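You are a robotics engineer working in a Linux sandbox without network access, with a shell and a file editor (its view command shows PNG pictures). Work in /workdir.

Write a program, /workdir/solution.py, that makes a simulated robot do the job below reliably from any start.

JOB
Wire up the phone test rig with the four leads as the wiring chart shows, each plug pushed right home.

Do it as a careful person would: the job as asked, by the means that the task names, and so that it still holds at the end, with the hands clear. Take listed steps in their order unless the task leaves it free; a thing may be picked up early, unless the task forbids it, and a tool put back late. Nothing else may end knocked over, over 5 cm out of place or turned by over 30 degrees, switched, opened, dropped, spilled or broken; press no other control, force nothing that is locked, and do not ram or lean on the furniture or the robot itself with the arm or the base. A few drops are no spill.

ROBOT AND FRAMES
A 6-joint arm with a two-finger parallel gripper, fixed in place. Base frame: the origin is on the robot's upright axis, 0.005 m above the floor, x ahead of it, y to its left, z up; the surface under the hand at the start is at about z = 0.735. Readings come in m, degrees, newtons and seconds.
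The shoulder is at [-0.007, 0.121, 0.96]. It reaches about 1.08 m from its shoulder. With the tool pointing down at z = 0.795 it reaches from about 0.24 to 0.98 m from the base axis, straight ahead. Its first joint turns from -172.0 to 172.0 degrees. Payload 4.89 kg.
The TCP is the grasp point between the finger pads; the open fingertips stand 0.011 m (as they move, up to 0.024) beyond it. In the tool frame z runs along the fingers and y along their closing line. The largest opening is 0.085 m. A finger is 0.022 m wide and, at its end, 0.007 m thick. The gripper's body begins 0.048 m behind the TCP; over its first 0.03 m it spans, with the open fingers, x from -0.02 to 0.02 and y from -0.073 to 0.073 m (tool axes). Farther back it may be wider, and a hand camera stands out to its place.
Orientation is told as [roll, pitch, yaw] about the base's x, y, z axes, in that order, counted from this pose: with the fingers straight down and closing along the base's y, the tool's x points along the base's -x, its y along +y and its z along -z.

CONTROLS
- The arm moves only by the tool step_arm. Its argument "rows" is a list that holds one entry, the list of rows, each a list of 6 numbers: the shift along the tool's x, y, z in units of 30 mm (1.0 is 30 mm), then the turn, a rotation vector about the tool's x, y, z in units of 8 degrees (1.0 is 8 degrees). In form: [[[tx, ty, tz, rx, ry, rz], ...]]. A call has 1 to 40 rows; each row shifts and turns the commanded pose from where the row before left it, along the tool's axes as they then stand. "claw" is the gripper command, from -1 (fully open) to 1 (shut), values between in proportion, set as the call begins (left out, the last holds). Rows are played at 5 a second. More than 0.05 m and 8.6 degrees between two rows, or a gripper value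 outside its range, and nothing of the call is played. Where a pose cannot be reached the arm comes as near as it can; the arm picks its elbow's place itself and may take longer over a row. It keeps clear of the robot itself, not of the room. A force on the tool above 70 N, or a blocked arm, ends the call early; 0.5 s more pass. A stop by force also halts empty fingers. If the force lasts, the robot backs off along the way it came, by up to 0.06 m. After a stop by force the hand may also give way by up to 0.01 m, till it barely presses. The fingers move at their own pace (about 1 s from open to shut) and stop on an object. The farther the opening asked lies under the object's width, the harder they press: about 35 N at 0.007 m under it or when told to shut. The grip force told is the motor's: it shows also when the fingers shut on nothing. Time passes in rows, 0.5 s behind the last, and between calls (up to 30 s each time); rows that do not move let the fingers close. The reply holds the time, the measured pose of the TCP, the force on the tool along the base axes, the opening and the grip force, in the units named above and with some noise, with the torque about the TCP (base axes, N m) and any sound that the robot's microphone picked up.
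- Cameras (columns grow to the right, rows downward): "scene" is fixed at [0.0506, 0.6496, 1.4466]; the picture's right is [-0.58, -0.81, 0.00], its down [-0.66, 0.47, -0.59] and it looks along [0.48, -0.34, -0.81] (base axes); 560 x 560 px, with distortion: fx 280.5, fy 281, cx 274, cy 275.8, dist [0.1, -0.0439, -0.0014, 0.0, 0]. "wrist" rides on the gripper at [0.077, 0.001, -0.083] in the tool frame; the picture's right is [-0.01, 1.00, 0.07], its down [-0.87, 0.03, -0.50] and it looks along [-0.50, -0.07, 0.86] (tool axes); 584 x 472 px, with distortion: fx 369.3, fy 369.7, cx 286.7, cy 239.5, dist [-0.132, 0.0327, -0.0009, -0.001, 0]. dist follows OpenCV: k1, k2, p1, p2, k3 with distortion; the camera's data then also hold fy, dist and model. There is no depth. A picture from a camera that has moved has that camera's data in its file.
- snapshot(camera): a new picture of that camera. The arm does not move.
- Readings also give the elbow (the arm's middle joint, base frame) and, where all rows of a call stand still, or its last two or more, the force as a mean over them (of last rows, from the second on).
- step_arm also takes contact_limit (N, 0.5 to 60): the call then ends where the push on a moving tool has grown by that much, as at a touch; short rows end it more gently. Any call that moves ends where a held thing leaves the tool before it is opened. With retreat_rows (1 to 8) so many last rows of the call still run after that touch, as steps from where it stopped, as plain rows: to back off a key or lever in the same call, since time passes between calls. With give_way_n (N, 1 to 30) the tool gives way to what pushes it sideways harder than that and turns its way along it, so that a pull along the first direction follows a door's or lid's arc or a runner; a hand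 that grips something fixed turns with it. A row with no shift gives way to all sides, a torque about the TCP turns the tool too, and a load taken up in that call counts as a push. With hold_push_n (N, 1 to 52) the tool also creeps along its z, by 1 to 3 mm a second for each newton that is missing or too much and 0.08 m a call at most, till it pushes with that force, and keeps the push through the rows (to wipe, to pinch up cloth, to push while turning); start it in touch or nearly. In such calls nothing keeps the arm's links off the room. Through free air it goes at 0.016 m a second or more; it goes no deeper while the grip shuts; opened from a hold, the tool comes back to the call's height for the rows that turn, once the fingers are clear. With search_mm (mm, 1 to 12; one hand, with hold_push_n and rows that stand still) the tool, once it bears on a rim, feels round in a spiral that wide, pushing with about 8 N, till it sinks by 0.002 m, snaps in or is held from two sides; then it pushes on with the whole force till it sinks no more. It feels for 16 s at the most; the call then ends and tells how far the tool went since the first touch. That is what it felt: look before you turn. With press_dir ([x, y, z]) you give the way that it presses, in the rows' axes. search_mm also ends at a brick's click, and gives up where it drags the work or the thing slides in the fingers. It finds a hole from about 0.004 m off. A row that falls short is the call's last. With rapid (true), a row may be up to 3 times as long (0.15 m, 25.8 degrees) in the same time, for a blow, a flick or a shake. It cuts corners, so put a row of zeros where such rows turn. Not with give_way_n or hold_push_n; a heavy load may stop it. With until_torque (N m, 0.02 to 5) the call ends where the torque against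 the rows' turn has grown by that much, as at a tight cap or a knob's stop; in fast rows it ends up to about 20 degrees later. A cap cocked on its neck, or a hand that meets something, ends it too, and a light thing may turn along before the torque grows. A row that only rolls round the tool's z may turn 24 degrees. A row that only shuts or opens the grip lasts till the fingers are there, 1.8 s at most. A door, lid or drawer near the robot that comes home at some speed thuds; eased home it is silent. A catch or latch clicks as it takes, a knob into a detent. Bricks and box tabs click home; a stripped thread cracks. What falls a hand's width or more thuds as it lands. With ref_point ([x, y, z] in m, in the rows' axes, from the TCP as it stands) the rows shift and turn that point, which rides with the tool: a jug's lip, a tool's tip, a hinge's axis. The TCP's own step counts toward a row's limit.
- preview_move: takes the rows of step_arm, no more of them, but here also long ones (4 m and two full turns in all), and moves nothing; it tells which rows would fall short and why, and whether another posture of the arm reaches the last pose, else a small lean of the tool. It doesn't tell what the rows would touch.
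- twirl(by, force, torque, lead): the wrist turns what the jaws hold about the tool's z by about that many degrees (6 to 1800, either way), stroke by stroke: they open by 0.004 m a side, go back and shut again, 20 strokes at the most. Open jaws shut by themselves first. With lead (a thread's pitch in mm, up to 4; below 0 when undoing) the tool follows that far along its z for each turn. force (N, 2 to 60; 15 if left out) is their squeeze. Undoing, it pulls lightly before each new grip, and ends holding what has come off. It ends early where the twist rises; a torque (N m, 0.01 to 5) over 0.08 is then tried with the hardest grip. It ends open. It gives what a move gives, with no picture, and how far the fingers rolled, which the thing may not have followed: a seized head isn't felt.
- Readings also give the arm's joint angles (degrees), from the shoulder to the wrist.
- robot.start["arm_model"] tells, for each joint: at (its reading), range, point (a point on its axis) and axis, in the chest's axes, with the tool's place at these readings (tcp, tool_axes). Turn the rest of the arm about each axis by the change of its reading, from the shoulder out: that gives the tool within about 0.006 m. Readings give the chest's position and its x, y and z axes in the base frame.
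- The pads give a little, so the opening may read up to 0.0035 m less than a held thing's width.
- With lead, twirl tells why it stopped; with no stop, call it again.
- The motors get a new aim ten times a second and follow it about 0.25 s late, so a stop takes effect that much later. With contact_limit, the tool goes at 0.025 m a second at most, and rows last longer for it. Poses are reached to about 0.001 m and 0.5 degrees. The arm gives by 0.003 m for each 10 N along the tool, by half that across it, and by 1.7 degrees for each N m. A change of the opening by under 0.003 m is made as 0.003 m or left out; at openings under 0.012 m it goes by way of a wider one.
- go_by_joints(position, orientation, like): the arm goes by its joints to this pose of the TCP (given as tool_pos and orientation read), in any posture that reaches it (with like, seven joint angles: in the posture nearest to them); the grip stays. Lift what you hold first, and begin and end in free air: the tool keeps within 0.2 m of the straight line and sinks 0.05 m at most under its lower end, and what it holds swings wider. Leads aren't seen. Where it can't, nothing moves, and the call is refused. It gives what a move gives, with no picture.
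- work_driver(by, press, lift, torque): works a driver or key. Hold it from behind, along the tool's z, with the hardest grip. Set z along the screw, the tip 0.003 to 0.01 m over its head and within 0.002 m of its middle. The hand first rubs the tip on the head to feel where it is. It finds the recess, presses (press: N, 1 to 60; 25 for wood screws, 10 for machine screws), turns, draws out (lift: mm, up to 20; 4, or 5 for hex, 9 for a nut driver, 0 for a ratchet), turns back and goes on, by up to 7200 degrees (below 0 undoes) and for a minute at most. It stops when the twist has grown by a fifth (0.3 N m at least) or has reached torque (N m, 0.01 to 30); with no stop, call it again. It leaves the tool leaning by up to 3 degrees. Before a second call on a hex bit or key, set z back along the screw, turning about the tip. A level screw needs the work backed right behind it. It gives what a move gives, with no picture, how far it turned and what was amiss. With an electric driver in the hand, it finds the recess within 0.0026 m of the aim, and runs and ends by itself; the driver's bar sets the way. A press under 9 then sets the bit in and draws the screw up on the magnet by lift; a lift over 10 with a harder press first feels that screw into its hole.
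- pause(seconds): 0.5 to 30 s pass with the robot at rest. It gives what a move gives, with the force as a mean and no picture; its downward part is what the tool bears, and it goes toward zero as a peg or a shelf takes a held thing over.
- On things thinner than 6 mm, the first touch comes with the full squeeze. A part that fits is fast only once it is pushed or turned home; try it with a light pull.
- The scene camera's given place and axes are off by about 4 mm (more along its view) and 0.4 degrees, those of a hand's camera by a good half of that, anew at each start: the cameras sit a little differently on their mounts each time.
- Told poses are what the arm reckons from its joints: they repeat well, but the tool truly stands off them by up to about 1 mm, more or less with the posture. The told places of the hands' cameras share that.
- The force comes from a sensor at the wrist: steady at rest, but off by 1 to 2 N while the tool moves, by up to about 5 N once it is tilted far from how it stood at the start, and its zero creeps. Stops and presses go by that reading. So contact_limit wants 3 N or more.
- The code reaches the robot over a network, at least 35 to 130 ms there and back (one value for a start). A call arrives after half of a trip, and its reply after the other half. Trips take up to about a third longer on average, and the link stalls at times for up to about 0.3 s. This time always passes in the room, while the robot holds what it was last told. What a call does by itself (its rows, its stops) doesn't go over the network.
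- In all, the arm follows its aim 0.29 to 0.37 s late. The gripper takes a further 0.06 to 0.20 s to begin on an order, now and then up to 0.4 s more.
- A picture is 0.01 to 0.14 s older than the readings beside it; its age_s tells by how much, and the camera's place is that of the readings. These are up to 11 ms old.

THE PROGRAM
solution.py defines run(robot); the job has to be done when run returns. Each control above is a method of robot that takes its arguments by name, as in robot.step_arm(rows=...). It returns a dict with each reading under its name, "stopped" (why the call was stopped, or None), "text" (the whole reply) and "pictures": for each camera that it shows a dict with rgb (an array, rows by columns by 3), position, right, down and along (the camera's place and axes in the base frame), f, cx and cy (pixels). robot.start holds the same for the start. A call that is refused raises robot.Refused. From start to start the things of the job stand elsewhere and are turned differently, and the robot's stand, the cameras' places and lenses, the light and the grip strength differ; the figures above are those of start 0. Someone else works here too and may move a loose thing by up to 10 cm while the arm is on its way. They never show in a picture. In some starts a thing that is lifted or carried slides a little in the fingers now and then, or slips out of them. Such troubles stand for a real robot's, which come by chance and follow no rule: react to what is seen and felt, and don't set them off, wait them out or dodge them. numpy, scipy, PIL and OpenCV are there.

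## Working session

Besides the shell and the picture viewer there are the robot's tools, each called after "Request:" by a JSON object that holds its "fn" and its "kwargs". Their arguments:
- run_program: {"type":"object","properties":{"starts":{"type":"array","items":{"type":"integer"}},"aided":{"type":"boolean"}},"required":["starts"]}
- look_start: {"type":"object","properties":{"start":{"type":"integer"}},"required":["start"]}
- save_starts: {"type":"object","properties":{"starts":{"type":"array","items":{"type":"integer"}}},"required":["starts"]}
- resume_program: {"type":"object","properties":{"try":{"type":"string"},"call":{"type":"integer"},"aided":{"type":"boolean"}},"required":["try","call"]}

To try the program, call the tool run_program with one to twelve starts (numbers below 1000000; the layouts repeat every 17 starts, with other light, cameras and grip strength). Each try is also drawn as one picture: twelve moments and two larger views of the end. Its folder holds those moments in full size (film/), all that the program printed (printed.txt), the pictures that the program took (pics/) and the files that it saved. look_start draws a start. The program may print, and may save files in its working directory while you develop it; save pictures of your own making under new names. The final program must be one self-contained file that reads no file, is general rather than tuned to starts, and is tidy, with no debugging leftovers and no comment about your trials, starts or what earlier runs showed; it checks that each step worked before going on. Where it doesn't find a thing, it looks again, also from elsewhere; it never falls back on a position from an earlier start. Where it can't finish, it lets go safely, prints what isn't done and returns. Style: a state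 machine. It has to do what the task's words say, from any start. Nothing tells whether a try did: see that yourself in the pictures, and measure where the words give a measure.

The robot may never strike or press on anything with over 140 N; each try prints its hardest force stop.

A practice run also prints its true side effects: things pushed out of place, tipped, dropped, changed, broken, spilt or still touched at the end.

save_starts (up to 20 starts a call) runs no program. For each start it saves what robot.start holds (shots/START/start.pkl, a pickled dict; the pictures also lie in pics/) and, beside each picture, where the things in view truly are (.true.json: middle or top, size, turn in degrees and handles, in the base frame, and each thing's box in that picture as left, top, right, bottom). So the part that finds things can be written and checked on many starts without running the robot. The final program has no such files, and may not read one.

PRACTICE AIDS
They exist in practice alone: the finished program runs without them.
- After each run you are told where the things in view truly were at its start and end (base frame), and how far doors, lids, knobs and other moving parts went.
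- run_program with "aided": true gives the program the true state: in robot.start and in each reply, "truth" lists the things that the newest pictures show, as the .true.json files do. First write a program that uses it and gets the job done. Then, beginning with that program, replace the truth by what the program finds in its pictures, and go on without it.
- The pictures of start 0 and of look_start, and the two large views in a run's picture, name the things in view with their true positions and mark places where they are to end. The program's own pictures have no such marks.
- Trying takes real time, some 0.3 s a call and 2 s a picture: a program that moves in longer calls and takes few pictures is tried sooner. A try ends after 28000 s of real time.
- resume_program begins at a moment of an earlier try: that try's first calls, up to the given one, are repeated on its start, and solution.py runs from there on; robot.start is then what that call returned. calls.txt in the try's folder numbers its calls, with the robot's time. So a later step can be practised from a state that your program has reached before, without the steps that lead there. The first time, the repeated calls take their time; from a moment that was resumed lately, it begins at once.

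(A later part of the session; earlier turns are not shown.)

```bash
cd /workdir && cat src/a_core.py src/b_rig.py
```

```text
"""Wires up the phone test rig: four leads, eight plugs, each pushed home.

Lengths are in metres and angles in degrees. The rig frame has its origin on the
table under the supply's socket, u along the row of boxes, v into them and w up.
"""
import functools
from collections import namedtuple

import cv2
import numpy as np
from scipy import ndimage, optimize
from scipy.spatial import cKDTree
from scipy.spatial.transform import Rotation

UP = np.array([0.0, 0.0, 1.0])
FINGERS_DOWN = np.diag([-1.0, 1.0, -1.0])
ROUGH_TABLE_Z = 0.735
FULL_OPENING = 0.085
FINGER_REACH = 0.0243      # nearly shut fingertips beyond the TCP
FINGER_HALF_WIDTH = 0.011
ELBOW_LIMIT = ((20, 40), (-33, -13))      # first joint, and the least second joint that clears the robot's mast
FELL_SHORT = "out of reach, approached as far as the arm can"


# ---------------------------------------------------------------- geometry

def unit(heading):
    return np.array([np.cos(np.radians(heading)), np.sin(np.radians(heading)), 0.0])


def heading_of(vector):
    return float(np.degrees(np.arctan2(vector[1], vector[0])))


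def wrap(angle):
    return (angle + 180.0) % 360.0 - 180.0


def turn(heading, pitch=0.0, roll=0.0):
    """Axes whose x points along the heading, raised by the pitch, and rolled about it."""
    ch, cp, cr = np.cos(np.radians([heading, pitch, roll]))
    sh, sp, sr = np.sin(np.radians([heading, pitch, roll]))
    return np.array([[ch * cp, -sh * cr - ch * sp * sr, sh * sr - ch * sp * cr],
                     [sh * cp, ch * cr - sh * sp * sr, -ch * sr - sh * sp * cr],
                     [sp, cp * sr, cp * cr]])


def box_corners(low, high):
    return np.array([[x, y, z] for x in (low[0], high[0])
                     for y in (low[1], high[1]) for z in (low[2], high[2])], float)


def nearest_to_rays(origins, directions):
    """The point nearest to all the rays, and its distance from each."""
    directions = directions / np.linalg.norm(directions, axis=1, keepdims=True)
    across = np.eye(3) - directions[:, :, None] * directions[:, None, :]
    point = np.linalg.lstsq(across.sum(0), np.einsum("nij,nj->i", across, origins), rcond=None)[0]
    return point, np.linalg.norm(np.einsum("nij,nj->ni", across, point - origins), axis=1)


class Frame:
    """A place with three axes (the columns of `axes`), given in some outer frame."""

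    def __init__(self, origin, axes):
        self.origin = np.array(origin, float)
        self.axes = np.array(axes, float)

    def out(self, points):
        return np.asarray(points, float) @ self.axes.T + self.origin

    def into(self, points):
        return (np.asarray(points, float) - self.origin) @ self.axes

    def inverse(self):
        return Frame(-self.origin @ self.axes, self.axes.T)

    def __matmul__(self, inner):
        return Frame(self.out(inner.origin), self.axes @ inner.axes)

    @property
    def heading(self):
        return heading_of(self.axes[:, 0])

    @property
    def pitch(self):
        return float(np.degrees(np.arcsin(np.clip(self.axes[2, 0], -1, 1))))

    @property
    def roll(self):
        return float(np.degrees(np.arctan2(self.axes[2, 1], self.axes[2, 2])))


class Pose(namedtuple("Pose", "tip heading lean roll", defaults=(0.0, 0.0))):
    """A pose of the hand: the point between the fingertips, the way its camera faces,
    and how far the fingers lean that way from straight down."""

    def tool(self):
        axes = turn(self.heading, self.lean, self.roll) @ FINGERS_DOWN
        return Frame(np.asarray(self.tip) - FINGER_REACH * axes[:, 2], axes)

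    @staticmethod
    def of(tool):
        upright = Frame(tool.origin, tool.axes @ FINGERS_DOWN)
        return Pose(tool.out([0, 0, FINGER_REACH]), upright.heading, upright.pitch, upright.roll)

    def shifted(self, by):
        return self._replace(tip=np.asarray(self.tip) + by)

    def at_height(self, height):
        return self._replace(tip=np.array([self.tip[0], self.tip[1], height]))


# ---------------------------------------------------------------- pictures

class View:
    """A picture with its lens and its camera's frame (x right, y down, z along)."""

    def __init__(self, picture):
        self.rgb = np.asarray(picture["rgb"])
        left, _, right = np.linalg.svd(np.array([picture[k] for k in ("right", "down", "along")], float).T)
        self.frame = Frame(picture["position"], left @ right)
        self.lens = np.array([[picture["f"], 0, picture["cx"]],
                              [0, picture.get("fy", picture["f"]), picture["cy"]], [0, 0, 1.0]])
        self.distortion = np.array(picture.get("dist", np.zeros(5)), float)
        self.clear = np.ones(self.rgb.shape[:2], np.uint8)      # 0 where the gripper is in the way
        self.tool = None

    def project(self, points):
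        local = self.frame.into(points)
        depth = np.maximum(local[..., 2], 1e-3)
        x, y = local[..., 0] / depth, local[..., 1] / depth
        k1, k2, p1, p2, k3 = self.distortion
        r2 = np.minimum(x * x + y * y, 2.0)
        gain = 1 + r2 * (k1 + r2 * (k2 + r2 * k3))
        a, b = np.clip(x, -2, 2), np.clip(y, -2, 2)
        bent = np.stack([x * gain + 2 * p1 * a * b + p2 * (r2 + 2 * a * a),
                         y * gain + 2 * p2 * a * b + p1 * (r2 + 2 * b * b)], -1)
        return np.clip(bent * self.lens[[0, 1], [0, 1]] + self.lens[:2, 2], -9000, 9000)

    def rays(self, pixels):
        pixels = np.asarray(pixels, float)
        flat = cv2.undistortPointsIter(pixels.reshape(-1, 1, 2), self.lens, self.distortion,
                                       None, None, (3, 20, 1e-8)).reshape(-1, 2)
        return (np.c_[flat, np.ones(len(flat))] @ self.frame.axes.T).reshape(pixels.shape[:-1] + (3,))

    def at_height(self, pixels, height):
        rays = self.rays(pixels)
        return self.frame.origin + rays * ((height - self.frame.origin[2]) / rays[..., 2:])

    def silhouette(self, solids, margin=0):
        """A mask of the picture where the convex solids (sets of points) show."""
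        mask = np.zeros(self.rgb.shape[:2], np.uint8)
        for solid in solids:
            if self.frame.into(solid)[:, 2].max() > 0.01:
                cv2.fillConvexPoly(mask, cv2.convexHull(np.rint(self.project(solid)).astype(np.int32)), 1)
        return grow(mask, margin)


def disc(radius):
    return cv2.getStructuringElement(cv2.MORPH_ELLIPSE, (2 * radius + 1, 2 * radius + 1))


def grow(mask, radius):
    return cv2.dilate(mask.astype(np.uint8), disc(radius)) > 0


def blur(image, sigma):
    return cv2.GaussianBlur(image.astype(np.float32), (0, 0), sigma)


def sample(image, pixels, outside=0.0):
    """The image's values at pixels (any shape, then column and row), interpolated."""
    pixels = np.asarray(pixels, np.float32)
    count = pixels.size // 2
    padded = np.zeros((-(-count // 1024) * 1024, 2), np.float32)
    padded[:count] = pixels.reshape(-1, 2)
    values = cv2.remap(np.asarray(image, np.float32), padded.reshape(-1, 1024, 2), None,
                       cv2.INTER_LINEAR, borderValue=(outside,) * 3)
    return values.reshape((-1,) + image.shape[2:])[:count].reshape(pixels.shape[:-1] + image.shape[2:])


def tones(rgb):
    """Log brightness, red against green and yellow against blue: light only shifts them."""
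    mix = np.array([[1 / 3, 1.0, 0.5], [1 / 3, -1.0, 0.5], [1 / 3, 0.0, -1.0]], np.float32)
    return np.log(np.asarray(rgb, np.float32) + 12.0) @ mix


# ---------------------------------------------------------------- the robot

def gripper_solids(opening):
    """Convex pieces of the fingers, their links and the palm, in the tool frame."""
    def link(half_width, *corners):
        return np.array([[x, y, z] for x in (-half_width, half_width) for y, z in corners])

    pad = opening / 2
    swing = np.arcsin((pad - 0.0057) / 0.0575)
    knuckle = -0.0775 + 0.0575 * np.cos(swing)
    end = knuckle + 0.0445
    crank_y = 0.0306 + 0.0318 * np.cos(0.57 - swing)
    crank_z = -0.0835 + 0.0318 * np.sin(0.57 - swing)
    side = [link(0.011, (pad, end), (pad + 0.0075, end), (pad, end - 0.038), (pad + 0.0075, end - 0.038)),
            link(0.008, (pad, end - 0.004), (pad + 0.012, end - 0.004), (pad, knuckle), (pad + 0.017, knuckle)),
            link(0.0135, (pad + 0.001, knuckle + 0.008), (pad + 0.016, knuckle + 0.008),
                 (pad + 0.032, knuckle - 0.002), (pad + 0.03, knuckle - 0.013), (pad + 0.001, knuckle - 0.006)),
            link(0.0135, (pad + 0.018, knuckle - 0.009), (pad + 0.032, knuckle - 0.002),
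                 (crank_y + 0.008, crank_z + 0.003), (crank_y + 0.004, crank_z - 0.008), (crank_y - 0.009, crank_z)),
            link(0.0195, (pad + 0.001, knuckle + 0.005), (pad + 0.014, knuckle + 0.005),
                 (0.006, -0.078), (0.021, -0.082)),
            link(0.011, (crank_y, crank_z + 0.007), (crank_y, crank_z - 0.008), (0.025, -0.072), (0.03, -0.093))]
    palm = np.vstack([link(0.02, (-0.02, -0.062), (0.02, -0.062)), link(0.031, (-0.04, -0.075), (0.04, -0.075)),
                      link(0.038, (-0.043, -0.12), (0.043, -0.12))])
    return side + [piece * [1, -1, 1] for piece in side] + [palm]


class Arm:
    """Moves the hand and takes its pictures. Poses are given in the frame `world`."""

    def __init__(self, robot):
        self.robot = robot
        self.reply = robot.start
        self.world = Frame(np.zeros(3), np.eye(3))
        self.aim = self.measured()
        self.opening = self.reply["gripper_width"]
        self.mount_error = Frame(np.zeros(3), np.eye(3))
        self.mount = self.aim.inverse() @ View(robot.start["pictures"]["wrist"]).frame
        model = robot.start["arm_model"]
        joints = np.array(model["point"]) + robot.start["chest position"]
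        across, outward = np.array(model["axis"][1]), -np.array(model["axis"][5])
        in_plane = joints - np.outer((joints - joints[0]) @ across, across)
        wrist = joints[5] + outward * ((joints[6] - joints[5]) @ outward)
        self.shoulder = in_plane[1]
        self.side_offset = (wrist - joints[0]) @ across
        self.upper_arm = np.linalg.norm(in_plane[3] - in_plane[1])
        self.forearm = np.linalg.norm(in_plane[4] - in_plane[3])
        self.wrist_link = np.linalg.norm(wrist - joints[5])
        self.hand_length = np.linalg.norm(np.array(model["tcp"]) + robot.start["chest position"] - wrist)

    def measured(self):
        axes = Rotation.from_euler("xyz", self.reply["orientation"], degrees=True).as_matrix()
        return Frame(self.reply["tool_pos"], axes @ FINGERS_DOWN)

    @property
    def tool(self):
        return self.world.inverse() @ self.measured()

    @property
    def pose(self):
        return Pose.of(self.world.inverse() @ self.aim)

    @property
    def force(self):
        return np.array(self.reply.get("mean force", self.reply["force"])) @ self.world.axes

    @property
    def gap(self):
        return self.reply["gripper_width"]

    def outward(self, point):
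        """The heading from the shoulder to a point."""
        return heading_of(np.asarray(point) - self.world.into(self.shoulder))

    def posture(self, pose):
        """The arm's spare reach at a pose, the last joint's angle and points on the wrist's links."""
        tool = pose.tool()
        along = tool.axes[:, 2]
        shoulder = self.world.into(self.shoulder)
        wrist = tool.origin - self.hand_length * along
        radius = max(np.linalg.norm((wrist - shoulder)[:2]), self.side_offset)
        across = unit(heading_of(wrist - shoulder) - np.degrees(np.arcsin(self.side_offset / radius)) + 90)
        outward = np.cross(along, across)
        outward /= np.linalg.norm(outward)
        bend = wrist - self.wrist_link * outward
        forearm_end = bend - self.side_offset * across
        span = np.linalg.norm(forearm_end - shoulder)
        twist = np.degrees(np.arctan2(tool.axes[:, 1] @ outward, -tool.axes[:, 0] @ outward))
        fold = np.clip((self.upper_arm ** 2 + span ** 2 - self.forearm ** 2) / (2 * self.upper_arm * span), -1, 1)
        shoulder_angle = np.degrees(np.arccos((forearm_end - shoulder)[2] / span) - np.arccos(fold))
        elbow_room = shoulder_angle - np.interp(wrap(heading_of(across) - 90 + self.world.heading), *ELBOW_LIMIT)
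        spare = min(self.upper_arm + self.forearm - 0.006 - span, span - 0.17, radius - 0.25, 0.007 * elbow_room)
        links = np.array([wrist + 0.11 * along, wrist + 0.055 * along, wrist, (wrist + bend) / 2, bend,
                          (bend + forearm_end) / 2, forearm_end])
        return spare, twist, links

    def reaches(self, pose):
        spare, twist, _ = self.posture(pose)
        return spare > 0 and abs(twist) < 168

    def within_reach(self, pose):
        """The pose, drawn level towards the middle of the arm's range as far as it needs."""
        shoulder = self.world.into(self.shoulder)
        for _ in range(60):
            if self.posture(pose)[0] > 0:
                break
            far = np.linalg.norm((np.asarray(pose.tip) - shoulder)[:2]) > 0.6
            pose = pose.shifted((-0.005 if far else 0.005) * unit(self.outward(pose.tip)))
        return pose

    def between(self, start, goal, step, swing=7.5):
        """Poses from one pose to the next, turning the way round that the last joint allows."""
        first = self.outward(start.tip) - 11
        last = first + wrap(self.outward(goal.tip) - 11 - first)
        begin = np.array([*start.tip, first + wrap(start.heading - first), start.lean, start.roll])
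        change = np.array([*goal.tip, last + wrap(goal.heading - last), goal.lean, goal.roll]) - begin
        count = int(np.ceil(max(np.linalg.norm(change[:3]) / step - 1e-6,
                                np.hypot(abs(change[3]) + abs(change[5]), change[4]) / swing, 1)))
        states = begin + change * np.arange(1, count + 1)[:, None] / count
        return [Pose(state[:3], *state[3:]) for state in states]

    def travel(self, *goals, **options):
        """Goes through the poses, bending the way where it would leave the arm's range."""
        poses = [self.pose]
        for goal in goals:
            poses += self.between(poses[-1], self.within_reach(goal), 0.035)
        return self.move(*map(self.within_reach, poses[1:]), **options)

    def move(self, *goals, step=0.04, rest=0, opening=None, **options):
        """Goes through the poses; returns False if the move was stopped on the way."""
        if opening is not None:
            options["claw"] = float(1 - 2 * opening / FULL_OPENING)
            self.opening = opening
        poses = [self.pose]
        for goal in goals:
            poses += self.between(poses[-1], goal, step)
        aims = [self.world @ pose.tool() for pose in poses + poses[-1:] * rest]
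        for first in range(0, len(aims) - 1, 40):
            batch = aims[first:first + 41]
            steps = [before.inverse() @ after for before, after in zip(batch, batch[1:])]
            rows = [(np.r_[s.origin / 0.03, Rotation.from_matrix(s.axes).as_rotvec(degrees=True) / 8]).tolist()
                    for s in steps]
            self.reply = self.robot.step_arm(rows=[rows], **options)
            self.aim = batch[-1]
            if self.reply["stopped"] or FELL_SHORT in self.reply:
                self.aim = self.measured()
                return False
        if np.linalg.norm(aims[-1].origin - aims[0].origin) > 0.04:
            self.trim_aim()
        return True

    def trim_aim(self):
        """Long moves let the reckoned aim drift from the robot's: draws it back to the readings."""
        error = self.aim.inverse() @ self.measured()
        if np.linalg.norm(error.origin) < 0.006:
            part_turn = Rotation.from_rotvec(0.3 * Rotation.from_matrix(error.axes).as_rotvec())
            self.aim = self.aim @ Frame(0.5 * error.origin, part_turn.as_matrix())

    def grip(self, opening):
        self.move(rest=1, opening=opening)

    def look(self):
        return self.wrist_view(self.robot.snapshot(camera="wrist")["pictures"]["wrist"])

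    def wrist_view(self, picture):
        view = View(picture)
        told = self.world.inverse() @ view.frame
        view.tool = told @ self.mount.inverse()
        view.frame = told @ self.mount_error
        view.clear = ~view.silhouette([view.tool.out(solid) for solid in gripper_solids(self.gap)], 9)
        return view

    def scene_view(self, picture=None):
        view = View(picture or self.robot.snapshot(camera="scene")["pictures"]["scene"])
        view.frame = self.world.inverse() @ view.frame
        return view


# ---------------------------------------------------------------- the rig

SOCKET_HEIGHT = 0.040
RIG_BOXES = [((-0.040, 0, 0), (0.040, 0.110, 0.108)),      # supply
             ((0.049, 0, 0), (0.167, 0.080, 0.084)),       # hub
             ((0.175, 0, 0), (0.264, 0.080, 0.108)),       # meter
             ((0.272, 0, 0), (0.371, 0.165, 0.052)),       # phone on its stand
             ((0.381, 0, 0), (0.456, 0.080, 0.130))]       # speaker
RIG_FEET = [(((u0 + u1) / 2 - 0.014, v1, 0), ((u0 + u1) / 2 + 0.014, v1 + 0.026, 0.004))
            for (u0, _, _), (u1, v1, _) in RIG_BOXES]
RIG_MIDDLE = np.array([0.21, 0.04, 0.05])

BEIGE, CHARCOAL, BLUE, GREY = (215, 210, 190), (58, 58, 62), (45, 110, 190), (105, 105, 108)
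CRIMSON, BLACK, PAPER, DISPLAY = (185, 45, 75), (25, 25, 28), (215, 215, 215), (130, 150, 115)
TABLE_GREY = (175, 175, 178)


def patch(colour, low, high, counts, normal, shade=1.0):
    """Sample points of a flat patch: place, normal and colour in each row."""
    lines = [a + (b - a) * (np.arange(n) + 0.5) / n for a, b, n in zip(low, high, counts)]
    places = np.stack(np.meshgrid(*lines), -1).reshape(-1, 3)
    return np.c_[places, np.tile([*normal, *(shade * np.array(colour))], (len(places), 1))]


def rig_looks():
    def top(colour, u0, u1, v0, v1, height, columns, rows):
        return patch(colour, (u0, v0, height), (u1, v1, height), (columns, rows, 1), UP)

    def front(colour, u0, u1, w0, w1, columns, rows):
        return patch(colour, (u0, 0, w0), (u1, 0, w1), (columns, 1, rows), (0, -1, 0), 0.72)

    return np.vstack([
        top(BEIGE, -0.04, 0.04, 0.03, 0.11, 0.108, 6, 6), top(BEIGE, -0.04, 0.04, 0, 0.01, 0.108, 6, 1),
        top(CHARCOAL, 0.049, 0.167, 0.03, 0.08, 0.084, 9, 4), top(PAPER, 0.078, 0.138, 0.008, 0.028, 0.084, 4, 2),
        top(BLUE, 0.175, 0.264, 0.03, 0.08, 0.108, 8, 5), top(PAPER, 0.187, 0.253, 0.008, 0.028, 0.108, 4, 2),
        top(BLACK, 0.29, 0.353, 0.008, 0.10, 0.047, 4, 5), top(CRIMSON, 0.354, 0.36, 0, 0.10, 0.047, 1, 6),
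        top(GREY, 0.381, 0.456, 0.03, 0.08, 0.130, 5, 3), top(PAPER, 0.386, 0.451, 0.008, 0.028, 0.130, 4, 1),
        front(BEIGE, -0.04, 0.04, 0, 0.055, 6, 4), front(DISPLAY, -0.033, 0.033, 0.06, 0.082, 4, 1),
        front(CHARCOAL, 0.049, 0.167, 0.022, 0.06, 9, 2), front(CHARCOAL, 0.049, 0.167, 0, 0.01, 9, 1),
        front(BLUE, 0.175, 0.264, 0, 0.056, 7, 4), front(DISPLAY, 0.187, 0.253, 0.06, 0.082, 5, 2),
        front(CHARCOAL, 0.272, 0.371, 0, 0.03, 7, 2), front(CRIMSON, 0.283, 0.315, 0.033, 0.047, 4, 1),
        front(CRIMSON, 0.33, 0.345, 0.033, 0.047, 2, 1), front(GREY, 0.381, 0.456, 0, 0.05, 5, 3),
        top(TABLE_GREY, -0.04, 0.456, -0.02, -0.005, 0, 26, 1)])


class Likeness:
    """Scores how well a coloured model, set down somewhere, matches the pictures."""

    WEIGHTS = np.array([1.0, 1.6, 1.3])

    def __init__(self, looks, views):
        self.places, self.normals = looks[:, :3], looks[:, 3:6]
        self.wanted = tones(looks[:, 6:]) * self.WEIGHTS
        self.views = views
        self.images = [tones(blur(view.rgb, 1.0)) * self.WEIGHTS.astype(np.float32) for view in views]

    def scores(self, origins, heading, size=1.0):
        """One correlation for each picture and origin, lowered where little is in sight."""
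        axes = turn(heading)
        points = np.asarray(origins)[:, None] + size * self.places @ axes.T
        result = []
        for view, image in zip(self.views, self.images):
            pixels = view.project(points)
            sight = view.frame.origin - points
            facing = (sight * (self.normals @ axes.T)).sum(-1) / np.linalg.norm(sight, axis=-1)
            facing = np.clip(4 * facing, 0, 1)
            weight = (facing * sample(view.clear, pixels))[..., None] + 1e-6
            seen, wanted = (values - (values * weight).sum(1, keepdims=True) / weight.sum(1, keepdims=True)
                            for values in (sample(image, pixels), self.wanted))
            spread = np.sqrt((weight * seen ** 2).sum((1, 2)) * (weight * wanted ** 2).sum((1, 2))) + 1e-6
            share = weight.sum((1, 2)) / (facing.sum(1) + 1)
            result.append((weight * seen * wanted).sum((1, 2)) / spread * np.sqrt(share))
        return np.array(result)

    def search(self, anchor, spots, headings):
        """The best frame with the model's anchor on one of the spots, and its score."""
        found = []
        for heading in headings:
            origins = spots - turn(heading) @ anchor
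            scores = self.scores(origins, heading).max(0)
            found.append((scores.max(), [*origins[scores.argmax()], heading]))
        found.sort(key=lambda entry: -entry[0])
        return max((self.refine(Frame(guess[:3], turn(guess[3]))) for _, guess in found[:3]),
                   key=lambda entry: entry[1])

    def refine(self, frame):
        def cost(x):
            scores = np.maximum(self.scores([x[:3]], x[3]), 0)
            return -(scores ** 4).sum() + 10 * (x[2] - frame.origin[2]) ** 2

        start = np.r_[frame.origin, frame.heading]
        simplex = np.vstack([start, start + np.diag([0.012, 0.012, 0.008, 4.0])])
        x = optimize.minimize(cost, start, method="Nelder-Mead",
                              options={"initial_simplex": simplex, "maxfev": 160}).x
        return Frame(x[:3], turn(x[3])), float(self.scores([x[:3]], x[3]).max())


def blue_spots(views, height, spacing=0.016):
    """Places at the given height that look blue in some picture."""
    spots = []
    for view in views:
        colours = tones(blur(view.rgb, 1.0))
        blue = (colours[..., 2] - np.median(colours[..., 2]) < -0.45) & (view.clear > 0)
        rows, columns = np.nonzero(blue)
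        if len(rows):
            pixels = np.c_[columns, rows]
            spots.append(view.at_height(pixels, height)[view.rays(pixels)[:, 2] < -0.1])
    if not spots:
        return np.zeros((0, 3))
    cells = np.unique(np.rint(np.vstack(spots)[:, :2] / spacing), axis=0)
    return np.c_[cells * spacing, np.full(len(cells), height)]


def find_rig(views):
    """The rig's frame in the base frame, found from its colours, and the match's score."""
    meter_top = np.array([0.22, 0.055, 0.108])
    spots = blue_spots(views, ROUGH_TABLE_Z + meter_top[2])
    reach = np.linalg.norm(spots[:, :2], axis=1)
    spots = spots[(reach > 0.35) & (reach < 1.1)]
    if not len(spots):
        return None, 0.0
    return Likeness(rig_looks(), views).search(meter_top, spots, range(-180, 180, 6))
```

```bash
cd /workdir && cat src/c_sockets.py src/d_chart.py src/e_leads.py
```

```text
# ---------------------------------------------------------------- plugs and sockets

Kind = namedtuple("Kind", "name round width thickness pin_length pin_width pin_thickness")
BARREL = Kind("barrel", True, 0.012, 0.012, 0.010, 0.0055, 0.0055)
WIDE = Kind("wide", False, 0.018, 0.011, 0.009, 0.012, 0.0045)
SLIM = Kind("slim", False, 0.014, 0.009, 0.0065, 0.0083, 0.0026)
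JACK = Kind("jack", True, 0.010, 0.010, 0.014, 0.0035, 0.0035)
BODY_HALF = 0.013          # a plug's frame lies in the middle of its body, x towards the pin
SLEEVE_LENGTH = 0.010

Socket = namedtuple("Socket", "name u kind face_brightness")
SOCKETS = {socket.name: socket for socket in (
    Socket("SUPPLY OUT", 0.0, BARREL, 1.0), Socket("HUB IN", 0.069, BARREL, 0.1),
    Socket("HUB SLOW", 0.107, WIDE, 0.1), Socket("HUB FAST", 0.145, WIDE, 0.1),
    Socket("METER IN", 0.197, SLIM, 0.55), Socket("METER OUT", 0.241, WIDE, 0.55),
    Socket("PHONE CHARGE", 0.322, SLIM, 0.55), Socket("PHONE EAR", 0.349, JACK, 0.55),
    Socket("SPEAKER AUX", 0.418, JACK, 0.55))}


def peak_of(scores):
    """The row and column of a score map's top, between the cells, and its height."""
    row, column = np.unravel_index(np.argmax(scores[1:-1, 1:-1]), np.subtract(scores.shape, 2))
    near = scores[row:row + 3, column:column + 3]
    shifts = [np.clip((a - c) / min(2 * (a - 2 * b + c), -1e-9), -1, 1) for a, b, c in (near[:, 1], near[1])]
    return row + 1 + shifts[0], column + 1 + shifts[1], near[1, 1]


def spot_socket(view, socket, expected, search):
    """The pixel of a socket's middle (a dark hole in a bright rim), or None."""
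    cell = 0.00025
    half = np.array([socket.kind.pin_width, socket.kind.pin_thickness]) / 2 + 0.0007

    def grid(extent):
        counts = np.ceil(extent / cell).astype(int)
        return np.stack(np.meshgrid(*(np.arange(-n, n + 1) * cell for n in counts)), -1)

    flat = grid(half + 0.0022)
    beyond = np.linalg.norm(flat, axis=-1) - half[0] if socket.kind.round else (np.abs(flat) - half).max(-1)
    template = blur(np.interp(beyond, [-cell / 2, cell / 2, 0.0007, 0.0009], [0, 1, 1, socket.face_brightness]), 1.3)
    offsets = grid(half + 0.0022 + search)
    pixels = view.project(expected + offsets @ np.array([[1.0, 0, 0], [0, 0, 1.0]]))
    scores = cv2.matchTemplate(sample(view.rgb.mean(-1), pixels), template, cv2.TM_CCOEFF_NORMED)
    row, column, score = peak_of(scores)
    shift = (np.array([column, row]) - (np.array(scores.shape[::-1]) - 1) / 2) * cell
    place = expected + [shift[0], 0, shift[1]]
    in_sight = sample(view.clear, view.project(place + box_corners((-half[0], 0, -half[1]), (half[0], 0, half[1]))))
    return view.project(place) if score > 0.72 and in_sight.min() > 0.9 else None


def small_move(numbers):
    return Frame(numbers[:3], Rotation.from_rotvec(numbers[3:6], degrees=True).as_matrix())


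def fit_sockets(views):
    """Fits the rig's frame, the camera's mounting error and each socket's place to the views.

    Returns those three (the sockets only where seen twice), or None if they don't agree.
    """
    names = list(SOCKETS)
    nominal = np.array([[SOCKETS[name].u, 0, SOCKET_HEIGHT] for name in names])
    sights = [(view, index, spot_socket(view, SOCKETS[name], nominal[index], 0.011))
              for view in views for index, name in enumerate(names)
              if abs(view.frame.origin[0] - nominal[index, 0]) < 0.16]
    sights = [(view, index, view.rays(pixel) @ view.frame.axes) for view, index, pixel in sights if pixel is not None]
    if len({index for _, index, _ in sights}) < 5:
        return None
    spread = np.r_[[0.02] * 3, 0.1, 0.1, 5.0, [0.002] * 3, [0.25] * 3, [0.002, 0.0005, 0.0005] * len(names)]

    def unpack(x):
        x = x * spread
        return small_move(x[:6]), small_move(x[6:12]), nominal + x[12:].reshape(-1, 3)

    def misses(x):
        rig, mount_error, places = unpack(x)
        local = np.array([(view.frame @ mount_error).into(rig.out(places[index])) for view, index, _ in sights])
        return local[:, :2] - np.array([ray[:2] for _, _, ray in sights]) * local[:, 2:]

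    x = optimize.least_squares(lambda x: np.r_[misses(x).ravel() / 0.00015, x], np.zeros(len(spread)),
                               loss="soft_l1", f_scale=3.0, max_nfev=25).x
    good = np.linalg.norm(misses(x), axis=1) < 0.001
    if good.mean() < 0.75:
        return None
    counts = np.bincount([index for (_, index, _), ok in zip(sights, good) if ok], minlength=len(names))
    rig, mount_error, places = unpack(x)
    return rig, mount_error, {name: places[index] for index, name in enumerate(names) if counts[index] >= 2}


# ---------------------------------------------------------------- the chart

CHART_WIDTH, CHART_DEPTH, CHART_HEIGHT = 0.42, 0.193, 0.262
CHART_ROWS = (0.65, 0.45, 0.25, 0.05)


def on_chart(across, up):
    """Points of the chart's face, given as shares of its width and height."""
    across, up = np.broadcast_arrays(across, up)
    return np.stack([(across - 0.5) * CHART_WIDTH, up * CHART_DEPTH, 0.003 + up * CHART_HEIGHT], -1)


def chart_looks():
    normal = np.array([0, -CHART_HEIGHT, CHART_DEPTH]) / np.hypot(CHART_HEIGHT, CHART_DEPTH)

    def field(colour, x0, x1, y0, y1, columns, rows):
        points = patch(colour, (x0, y0, 0), (x1, y1, 0), (columns, rows, 1), normal)
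        points[:, :3] = on_chart(points[:, 0], points[:, 1])
        return points

    fields = [field(PAPER, x, x + 0.04, 0, 1, 1, 12) for x in (0, 0.96)]
    chain = (PAPER, CHARCOAL, BLUE, CRIMSON, GREY)
    for y, left, right in zip(CHART_ROWS, chain, chain[1:]):
        fields += [field(PAPER, 0.04, 0.96, y - 0.035, y, 12, 1), field(PAPER, 0.33, 0.67, y, y + 0.03, 7, 1)]
        for x, colour in ((0.04, left), (0.675, right)):
            fields += [field(colour, x, x + 0.04, y, y + 0.165, 1, 4),
                       field(colour, x + 0.245, x + 0.285, y, y + 0.165, 1, 4),
                       field(np.add(colour, 30), x + 0.04, x + 0.245, y - 0.02, y + 0.185, 3, 3)]
    return np.vstack(fields)


Chart = namedtuple("Chart", "frame size")


def find_chart(views):
    """The chart in the rig frame, or None."""
    blue_tile = on_chart(0.18, 0.33)
    spots = blue_spots(views, blue_tile[2], 0.02)
    spots = spots[(np.abs(spots[:, 0] - RIG_MIDDLE[0]) < 0.7) & (np.abs(spots[:, 1] - 0.15) < 0.45)]
    if not len(spots):
        return None
    likeness = Likeness(chart_looks(), views)
    rough, _ = likeness.search(blue_tile, spots, range(-70, 71, 7))

    def cost(x):
        return -(np.maximum(likeness.scores([[x[0], x[1], 0]], x[2], x[3]), 0) ** 4).sum()

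    start = np.r_[rough.origin[:2], rough.heading, 1.0]
    simplex = np.vstack([start, start + np.diag([0.015, 0.015, 4.0, 0.05])])
    u, v, heading, size = optimize.minimize(cost, start, method="Nelder-Mead",
                                            options={"initial_simplex": simplex, "maxfev": 200}).x
    if likeness.scores([[u, v, 0]], heading, size).max() < 0.6:
        return None
    return Chart(Frame([u, v, 0], turn(heading)), size)


def chart_solid(chart):
    face = on_chart([-0.02, 1.02, -0.02, 1.02], [-0.02, -0.02, 1.03, 1.03]) + [0, -0.006, 0.004]
    return chart.frame.out(chart.size * np.vstack([face, face * [1, 1, 0]]))


# ---------------------------------------------------------------- leads in the pictures

WORK_AREA = ((-0.36, -0.26), (0.72, 0.40))
CABLE_RADIUS = 0.002
EDGE_CHANNELS = {"black": (-1 / 3, -1 / 3, -1 / 3), "white": (1 / 3, 1 / 3, 1 / 3),
                 "orange": (0.5, 0.0, -0.5), "green": (-1.0, 1.0, 0.0)}


def ramp(values, low, high):
    return np.clip((values - low) / (high - low), 0, 1)


class Sight:
    """A view of the table, with how much each pixel looks like each of the leads."""

    def __init__(self, view, solids):
        self.view = view
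        self.open = view.clear & ~view.silhouette(solids, 3)
        scale = view.lens[0, 0] / view.frame.origin[2]
        colours = tones(blur(view.rgb, max(0.6, 0.0004 * scale)))
        light, red, yellow = np.moveaxis(colours - tones(self.background(0.07 * scale)), -1, 0)
        side = int(0.022 * scale) | 1
        square = np.ones((side, side), np.uint8)
        lighter = np.minimum(light, cv2.morphologyEx(colours[..., 0], cv2.MORPH_TOPHAT, square))
        darker = np.minimum(-light, cv2.morphologyEx(colours[..., 0], cv2.MORPH_BLACKHAT, square))
        grey = ramp(np.hypot(red, yellow), 0.32, 0.2)
        self.likeness = {"black": ramp(darker, 0.28, 0.55) * grey,
                         "white": ramp(lighter, 0.08, 0.22) * grey,
                         "orange": ramp(yellow + red, 0.25, 0.65),
                         "green": ramp(-red, 0.12, 0.36)}

    def background(self, window):
        """The table's colour without the leads: a wide median over the open pixels."""
        rgb, weight = self.view.rgb[2::4, 2::4].astype(np.float32), self.open[2::4, 2::4].astype(np.float32)
        nearby = blur(rgb * weight[..., None], window / 16) / (blur(weight, window / 16)[..., None] + 1e-6)
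        filled = np.where(weight[..., None] > 0, rgb, nearby).astype(np.uint8)
        return cv2.resize(cv2.medianBlur(filled, int(window / 4) | 1), self.open.shape[::-1])

    def weigh(self, points):
        """The points' pixels, and how well this view shows each: near and from above is best."""
        pixels = self.view.project(points)
        offsets = self.view.frame.origin - points
        density = offsets[..., 2] / np.linalg.norm(offsets, axis=-1) ** 3
        return pixels, (sample(self.open, pixels) > 0.99) * (density > 1.5) * density ** 2


def likeness_at(sights, colour, points):
    """How much the points look like the lead in the sights that show them, and whether any does."""
    total, weights = 0.0, 0.0
    for sight in sights:
        pixels, weight = sight.weigh(points)
        total = total + weight * sample(sight.likeness[colour], pixels)
        weights = weights + weight
    return total / (weights + 1e-9), weights > 0


def table_grid(height, cell=0.0015):
    (u0, v0), (u1, v1) = WORK_AREA
    return np.stack(np.meshgrid(np.arange(u0, u1, cell), np.arange(v0, v1, cell), [height]), -1)[:, :, 0]


def plug_pattern(kind):
    """Points around a plug that lies flat, and weights: above zero where the lead's colour belongs."""
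    def strip(weight, xs, ys, height):
        points = np.array([[x, side * y, height] for x in xs for y in ys for side in (-1, 1)])
        return np.c_[points, np.full(len(points), weight / len(points))]

    half, level = kind.width / 2, kind.thickness * (0.5 if kind.round else 0.8)
    along = np.linspace(-0.0115, 0.0115, 7)
    pattern = np.vstack([
        strip(0.45, along, [0.001, half - 0.0025], level), strip(0.25, along, [half - 0.0012], level),
        strip(0.3, [-0.016, -0.019, -0.022, -0.026, -0.03], [0.0006], kind.thickness / 2),
        strip(-0.4, along, [half + 0.0018], level),
        strip(-0.2, [-0.018, -0.021], [0.0055], level),
        strip(-0.15, [0.0165], [kind.pin_width / 2 + 0.0015], level),
        strip(-0.25, BODY_HALF + kind.pin_length + np.array([0.002, 0.005]), [0.0008], kind.thickness / 2)])
    return pattern[:, :3], pattern[:, 3]


def pattern_scores(sights, colour, kind, origins, axes):
    """Scores of the plug's pattern for each of the axes at each of the origins."""
    places, weights = plug_pattern(kind)
    places = places - kind.thickness / 2 * UP
    points = np.asarray(origins)[:, None, None] + np.einsum("hij,nj->hni", axes, places)
    return likeness_at(sights, colour, points)[0] @ weights


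def plug_guesses(sights, colour, kind, count=4):
    """Rough frames of the places that look most like such a plug lying on the table."""
    grid = table_grid(kind.thickness / 2)
    thick = blur(likeness_at(sights, colour, grid)[0], 2.2)
    spots = grid[thick > max(0.62, np.sort(thick, None)[-700])]
    headings = np.arange(0, 360, 7.5)
    if not len(spots):
        return []
    scores = pattern_scores(sights, colour, kind, spots, [turn(heading) for heading in headings])
    guesses = []
    while len(guesses) < count and scores.max() > 0.4:
        spot, way = np.unravel_index(scores.argmax(), scores.shape)
        guesses.append(Frame(spots[spot], turn(headings[way])))
        near = np.abs(guesses[-1].into(spots)[:, :2]) < (0.014, 0.008)
        scores[np.ix_(near.all(1), np.abs(wrap(headings - headings[way])) < 50)] = 0
    return guesses


def ring(x, radius, count=24):
    angles = np.linspace(0, 2 * np.pi, count, endpoint=False)
    return np.c_[np.full(count, x), radius * np.cos(angles), radius * np.sin(angles)]


@functools.lru_cache(None)
def plug_shapes(kind):
    """The body, with its rounded edges, and the sleeve as convex sets of points."""
    rounding = 0.0012
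    sweep = np.radians([0, 22.5, 45, 67.5, 90])
    ends = [(side * (BODY_HALF - rounding * (1 - np.sin(a))), rounding * np.cos(a)) for a in sweep for side in (-1, 1)]
    if kind.round:
        body = np.vstack([ring(x, kind.width / 2 - rounding + radius) for x, radius in ends])
    else:
        core = np.array([0, kind.width / 2 - rounding, kind.thickness / 2 - rounding])
        body = np.vstack([ring(x, radius + 1e-6) for x, radius in ends])
        body = body + np.sign(body) * core
    return body, np.vstack([ring(-BODY_HALF, 0.0036), ring(-BODY_HALF - SLEEVE_LENGTH, 0.0026)])


def outline(view, frame, shape, count):
    """Evenly spaced points of a convex shape's outline in a view, their normals, and the outline itself."""
    pixels = view.project(frame.out(shape)).astype(np.float32)
    order = cv2.convexHull(pixels, returnPoints=False).ravel()
    loop = np.r_[order, order[0]]
    sides = np.diff(pixels[loop], axis=0)
    lengths = np.linalg.norm(sides, axis=1) + 1e-9
    marks = (np.arange(count) + 0.5) / count * lengths.sum()
    index = np.searchsorted(np.cumsum(lengths), marks)
    share = (1 - (np.cumsum(lengths)[index] - marks) / lengths[index])[:, None]
    normals = sides[index, ::-1] * [1, -1] / lengths[index, None]
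    return shape[loop[index]] * (1 - share) + shape[loop[index + 1]] * share, normals, pixels[order]


def plug_outline(view, frame, kind):
    """Points of the plug's outline against the background (in the plug's frame), and their normals."""
    def outside(points, hull):
        return np.array([cv2.pointPolygonTest(hull, pixel.tolist(), True) < -1.0
                         for pixel in view.project(frame.out(points))])

    body, sleeve = plug_shapes(kind)
    cable = np.vstack([ring(-BODY_HALF - 0.005, CABLE_RADIUS), ring(-0.04, CABLE_RADIUS + 0.0005)])
    body_points, body_normals, body_hull = outline(view, frame, body, 56)
    sleeve_points, sleeve_normals, sleeve_hull = outline(view, frame, sleeve, 14)
    cable_hull = outline(view, frame, cable, 1)[2]
    keep = np.r_[outside(body_points, sleeve_hull), outside(sleeve_points, body_hull)]
    points = np.vstack([body_points, sleeve_points])
    keep &= outside(points, cable_hull)
    return points[keep], np.vstack([body_normals, sleeve_normals])[keep]


def find_edges(view, colour, pixels, normals, reach):
    """How far along each normal the lead's colour ends (in pixels), and how clear that edge is."""
    steps = np.arange(-np.ceil(reach) - 1.5, np.ceil(reach) + 1.6, 0.5)
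    beside = np.array([-1.0, 0.0, 1.0])[:, None, None, None] * (normals[:, ::-1] * [1, -1])[:, None]
    profiles = sample(view.rgb, pixels[:, None] + steps[:, None] * normals[:, None] + beside).mean(0)
    falls = -ndimage.gaussian_filter1d(profiles @ EDGE_CHANNELS[colour], 1.4, order=1, mode="nearest")
    best = 1 + np.argmax((falls * np.exp(-0.5 * (steps / reach) ** 2))[:, 1:-1], axis=1)
    before, peak, after = (falls[np.arange(len(best)), best + k] for k in (-1, 0, 1))
    between = np.clip((before - after) / np.minimum(2 * (before - 2 * peak + after), -1e-6), -1, 1)
    return steps[best] + 0.5 * between, ramp(peak, 0.8, max(2.5, 0.5 * np.percentile(peak, 75)))


def fit_plug(views, masks, colour, kind, guess, spread, reaches=(0.003, 0.002, 0.0012, 0.0008, 0.0008)):
    """Fits the plug's outline to the edges in the views (where their masks allow).

    The spread tells how far the guess may be off: along, then about, the plug's axes.
    Returns the frame and the share of the outline that lies on an edge.
    """
    x, agreement = np.zeros(6), 0.0
    for reach in reaches:
        frame = guess @ small_move(x * spread)
        rows, misses, weights = [], [], []
        for view, mask in zip(views, masks):
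            points, normals = plug_outline(view, frame, kind)
            pixels = view.project(frame.out(points))
            shown = sample(mask, pixels) > 0.99
            if shown.sum() < 8:
                continue
            points, normals, pixels = points[shown], normals[shown], pixels[shown]
            scale = view.lens[0, 0] / view.frame.into(frame.origin)[2]
            offsets, clarity = find_edges(view, colour, pixels, normals, max(reach * scale, 1.5))
            moved = [view.project((guess @ small_move((x + 0.05 * e) * spread)).out(points)) for e in np.eye(6)]
            noise = 0.4 + 0.0001 * scale
            rows.append(((np.array(moved) - pixels) * normals).sum(-1).T / 0.05 / noise)
            misses.append(offsets / noise)
            weights.append(clarity)
        if not rows:
            return guess, 0.0
        rows, misses, clarity = np.vstack(rows), np.concatenate(misses), np.concatenate(weights)
        step = np.zeros(6)
        for softness in (reach / 0.0006, reach / 0.0008, 1.0):
            weight = 0.3 * clarity / (1 + ((misses - rows @ step) / softness) ** 2)
            step = np.linalg.solve(rows.T @ (weight[:, None] * rows) + np.eye(6), rows.T @ (weight * misses) - x)
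        x = x + step
        agreement = float(np.mean(clarity * np.exp(-0.5 * (misses - rows @ step) ** 2)))
    return guess @ small_move(x * spread), agreement


Plug = namedtuple("Plug", "colour kind frame score")
LYING_SPREAD = np.array([0.004, 0.004, 0.003, 12.0, 5.0, 12.0])


def refit(sights, plug):
    """The plug as it fits these sights."""
    spread = LYING_SPREAD * [1, 1, 1, 0.01 if plug.kind.round else 1, 1, 1]
    frame, agreement = fit_plug([sight.view for sight in sights], [sight.open for sight in sights],
                                plug.colour, plug.kind, plug.frame, spread)
    pattern = pattern_scores(sights, plug.colour, plug.kind, [frame.origin], [frame.axes]).item()
    return plug._replace(frame=frame, score=(agreement + pattern) / 2)


def find_plugs(sights, colour, kinds):
    """The lead's plugs of the given kinds that lie in these sights, the clearest first."""
    fitted = [refit(sights, Plug(colour, kind, guess, 0.0))
              for kind in set(kinds) for guess in plug_guesses(sights, colour, kind)]
    wanted, plugs = list(kinds), []
    for plug in sorted(fitted, key=lambda plug: -plug.score):
        apart = all((np.abs(other.frame.into(plug.frame.origin)[:2]) > (0.02, 0.008)).any() for other in plugs)
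        if plug.score > 0.45 and apart and plug.kind in wanted:
            wanted.remove(plug.kind)
            plugs.append(plug)
    return plugs
```

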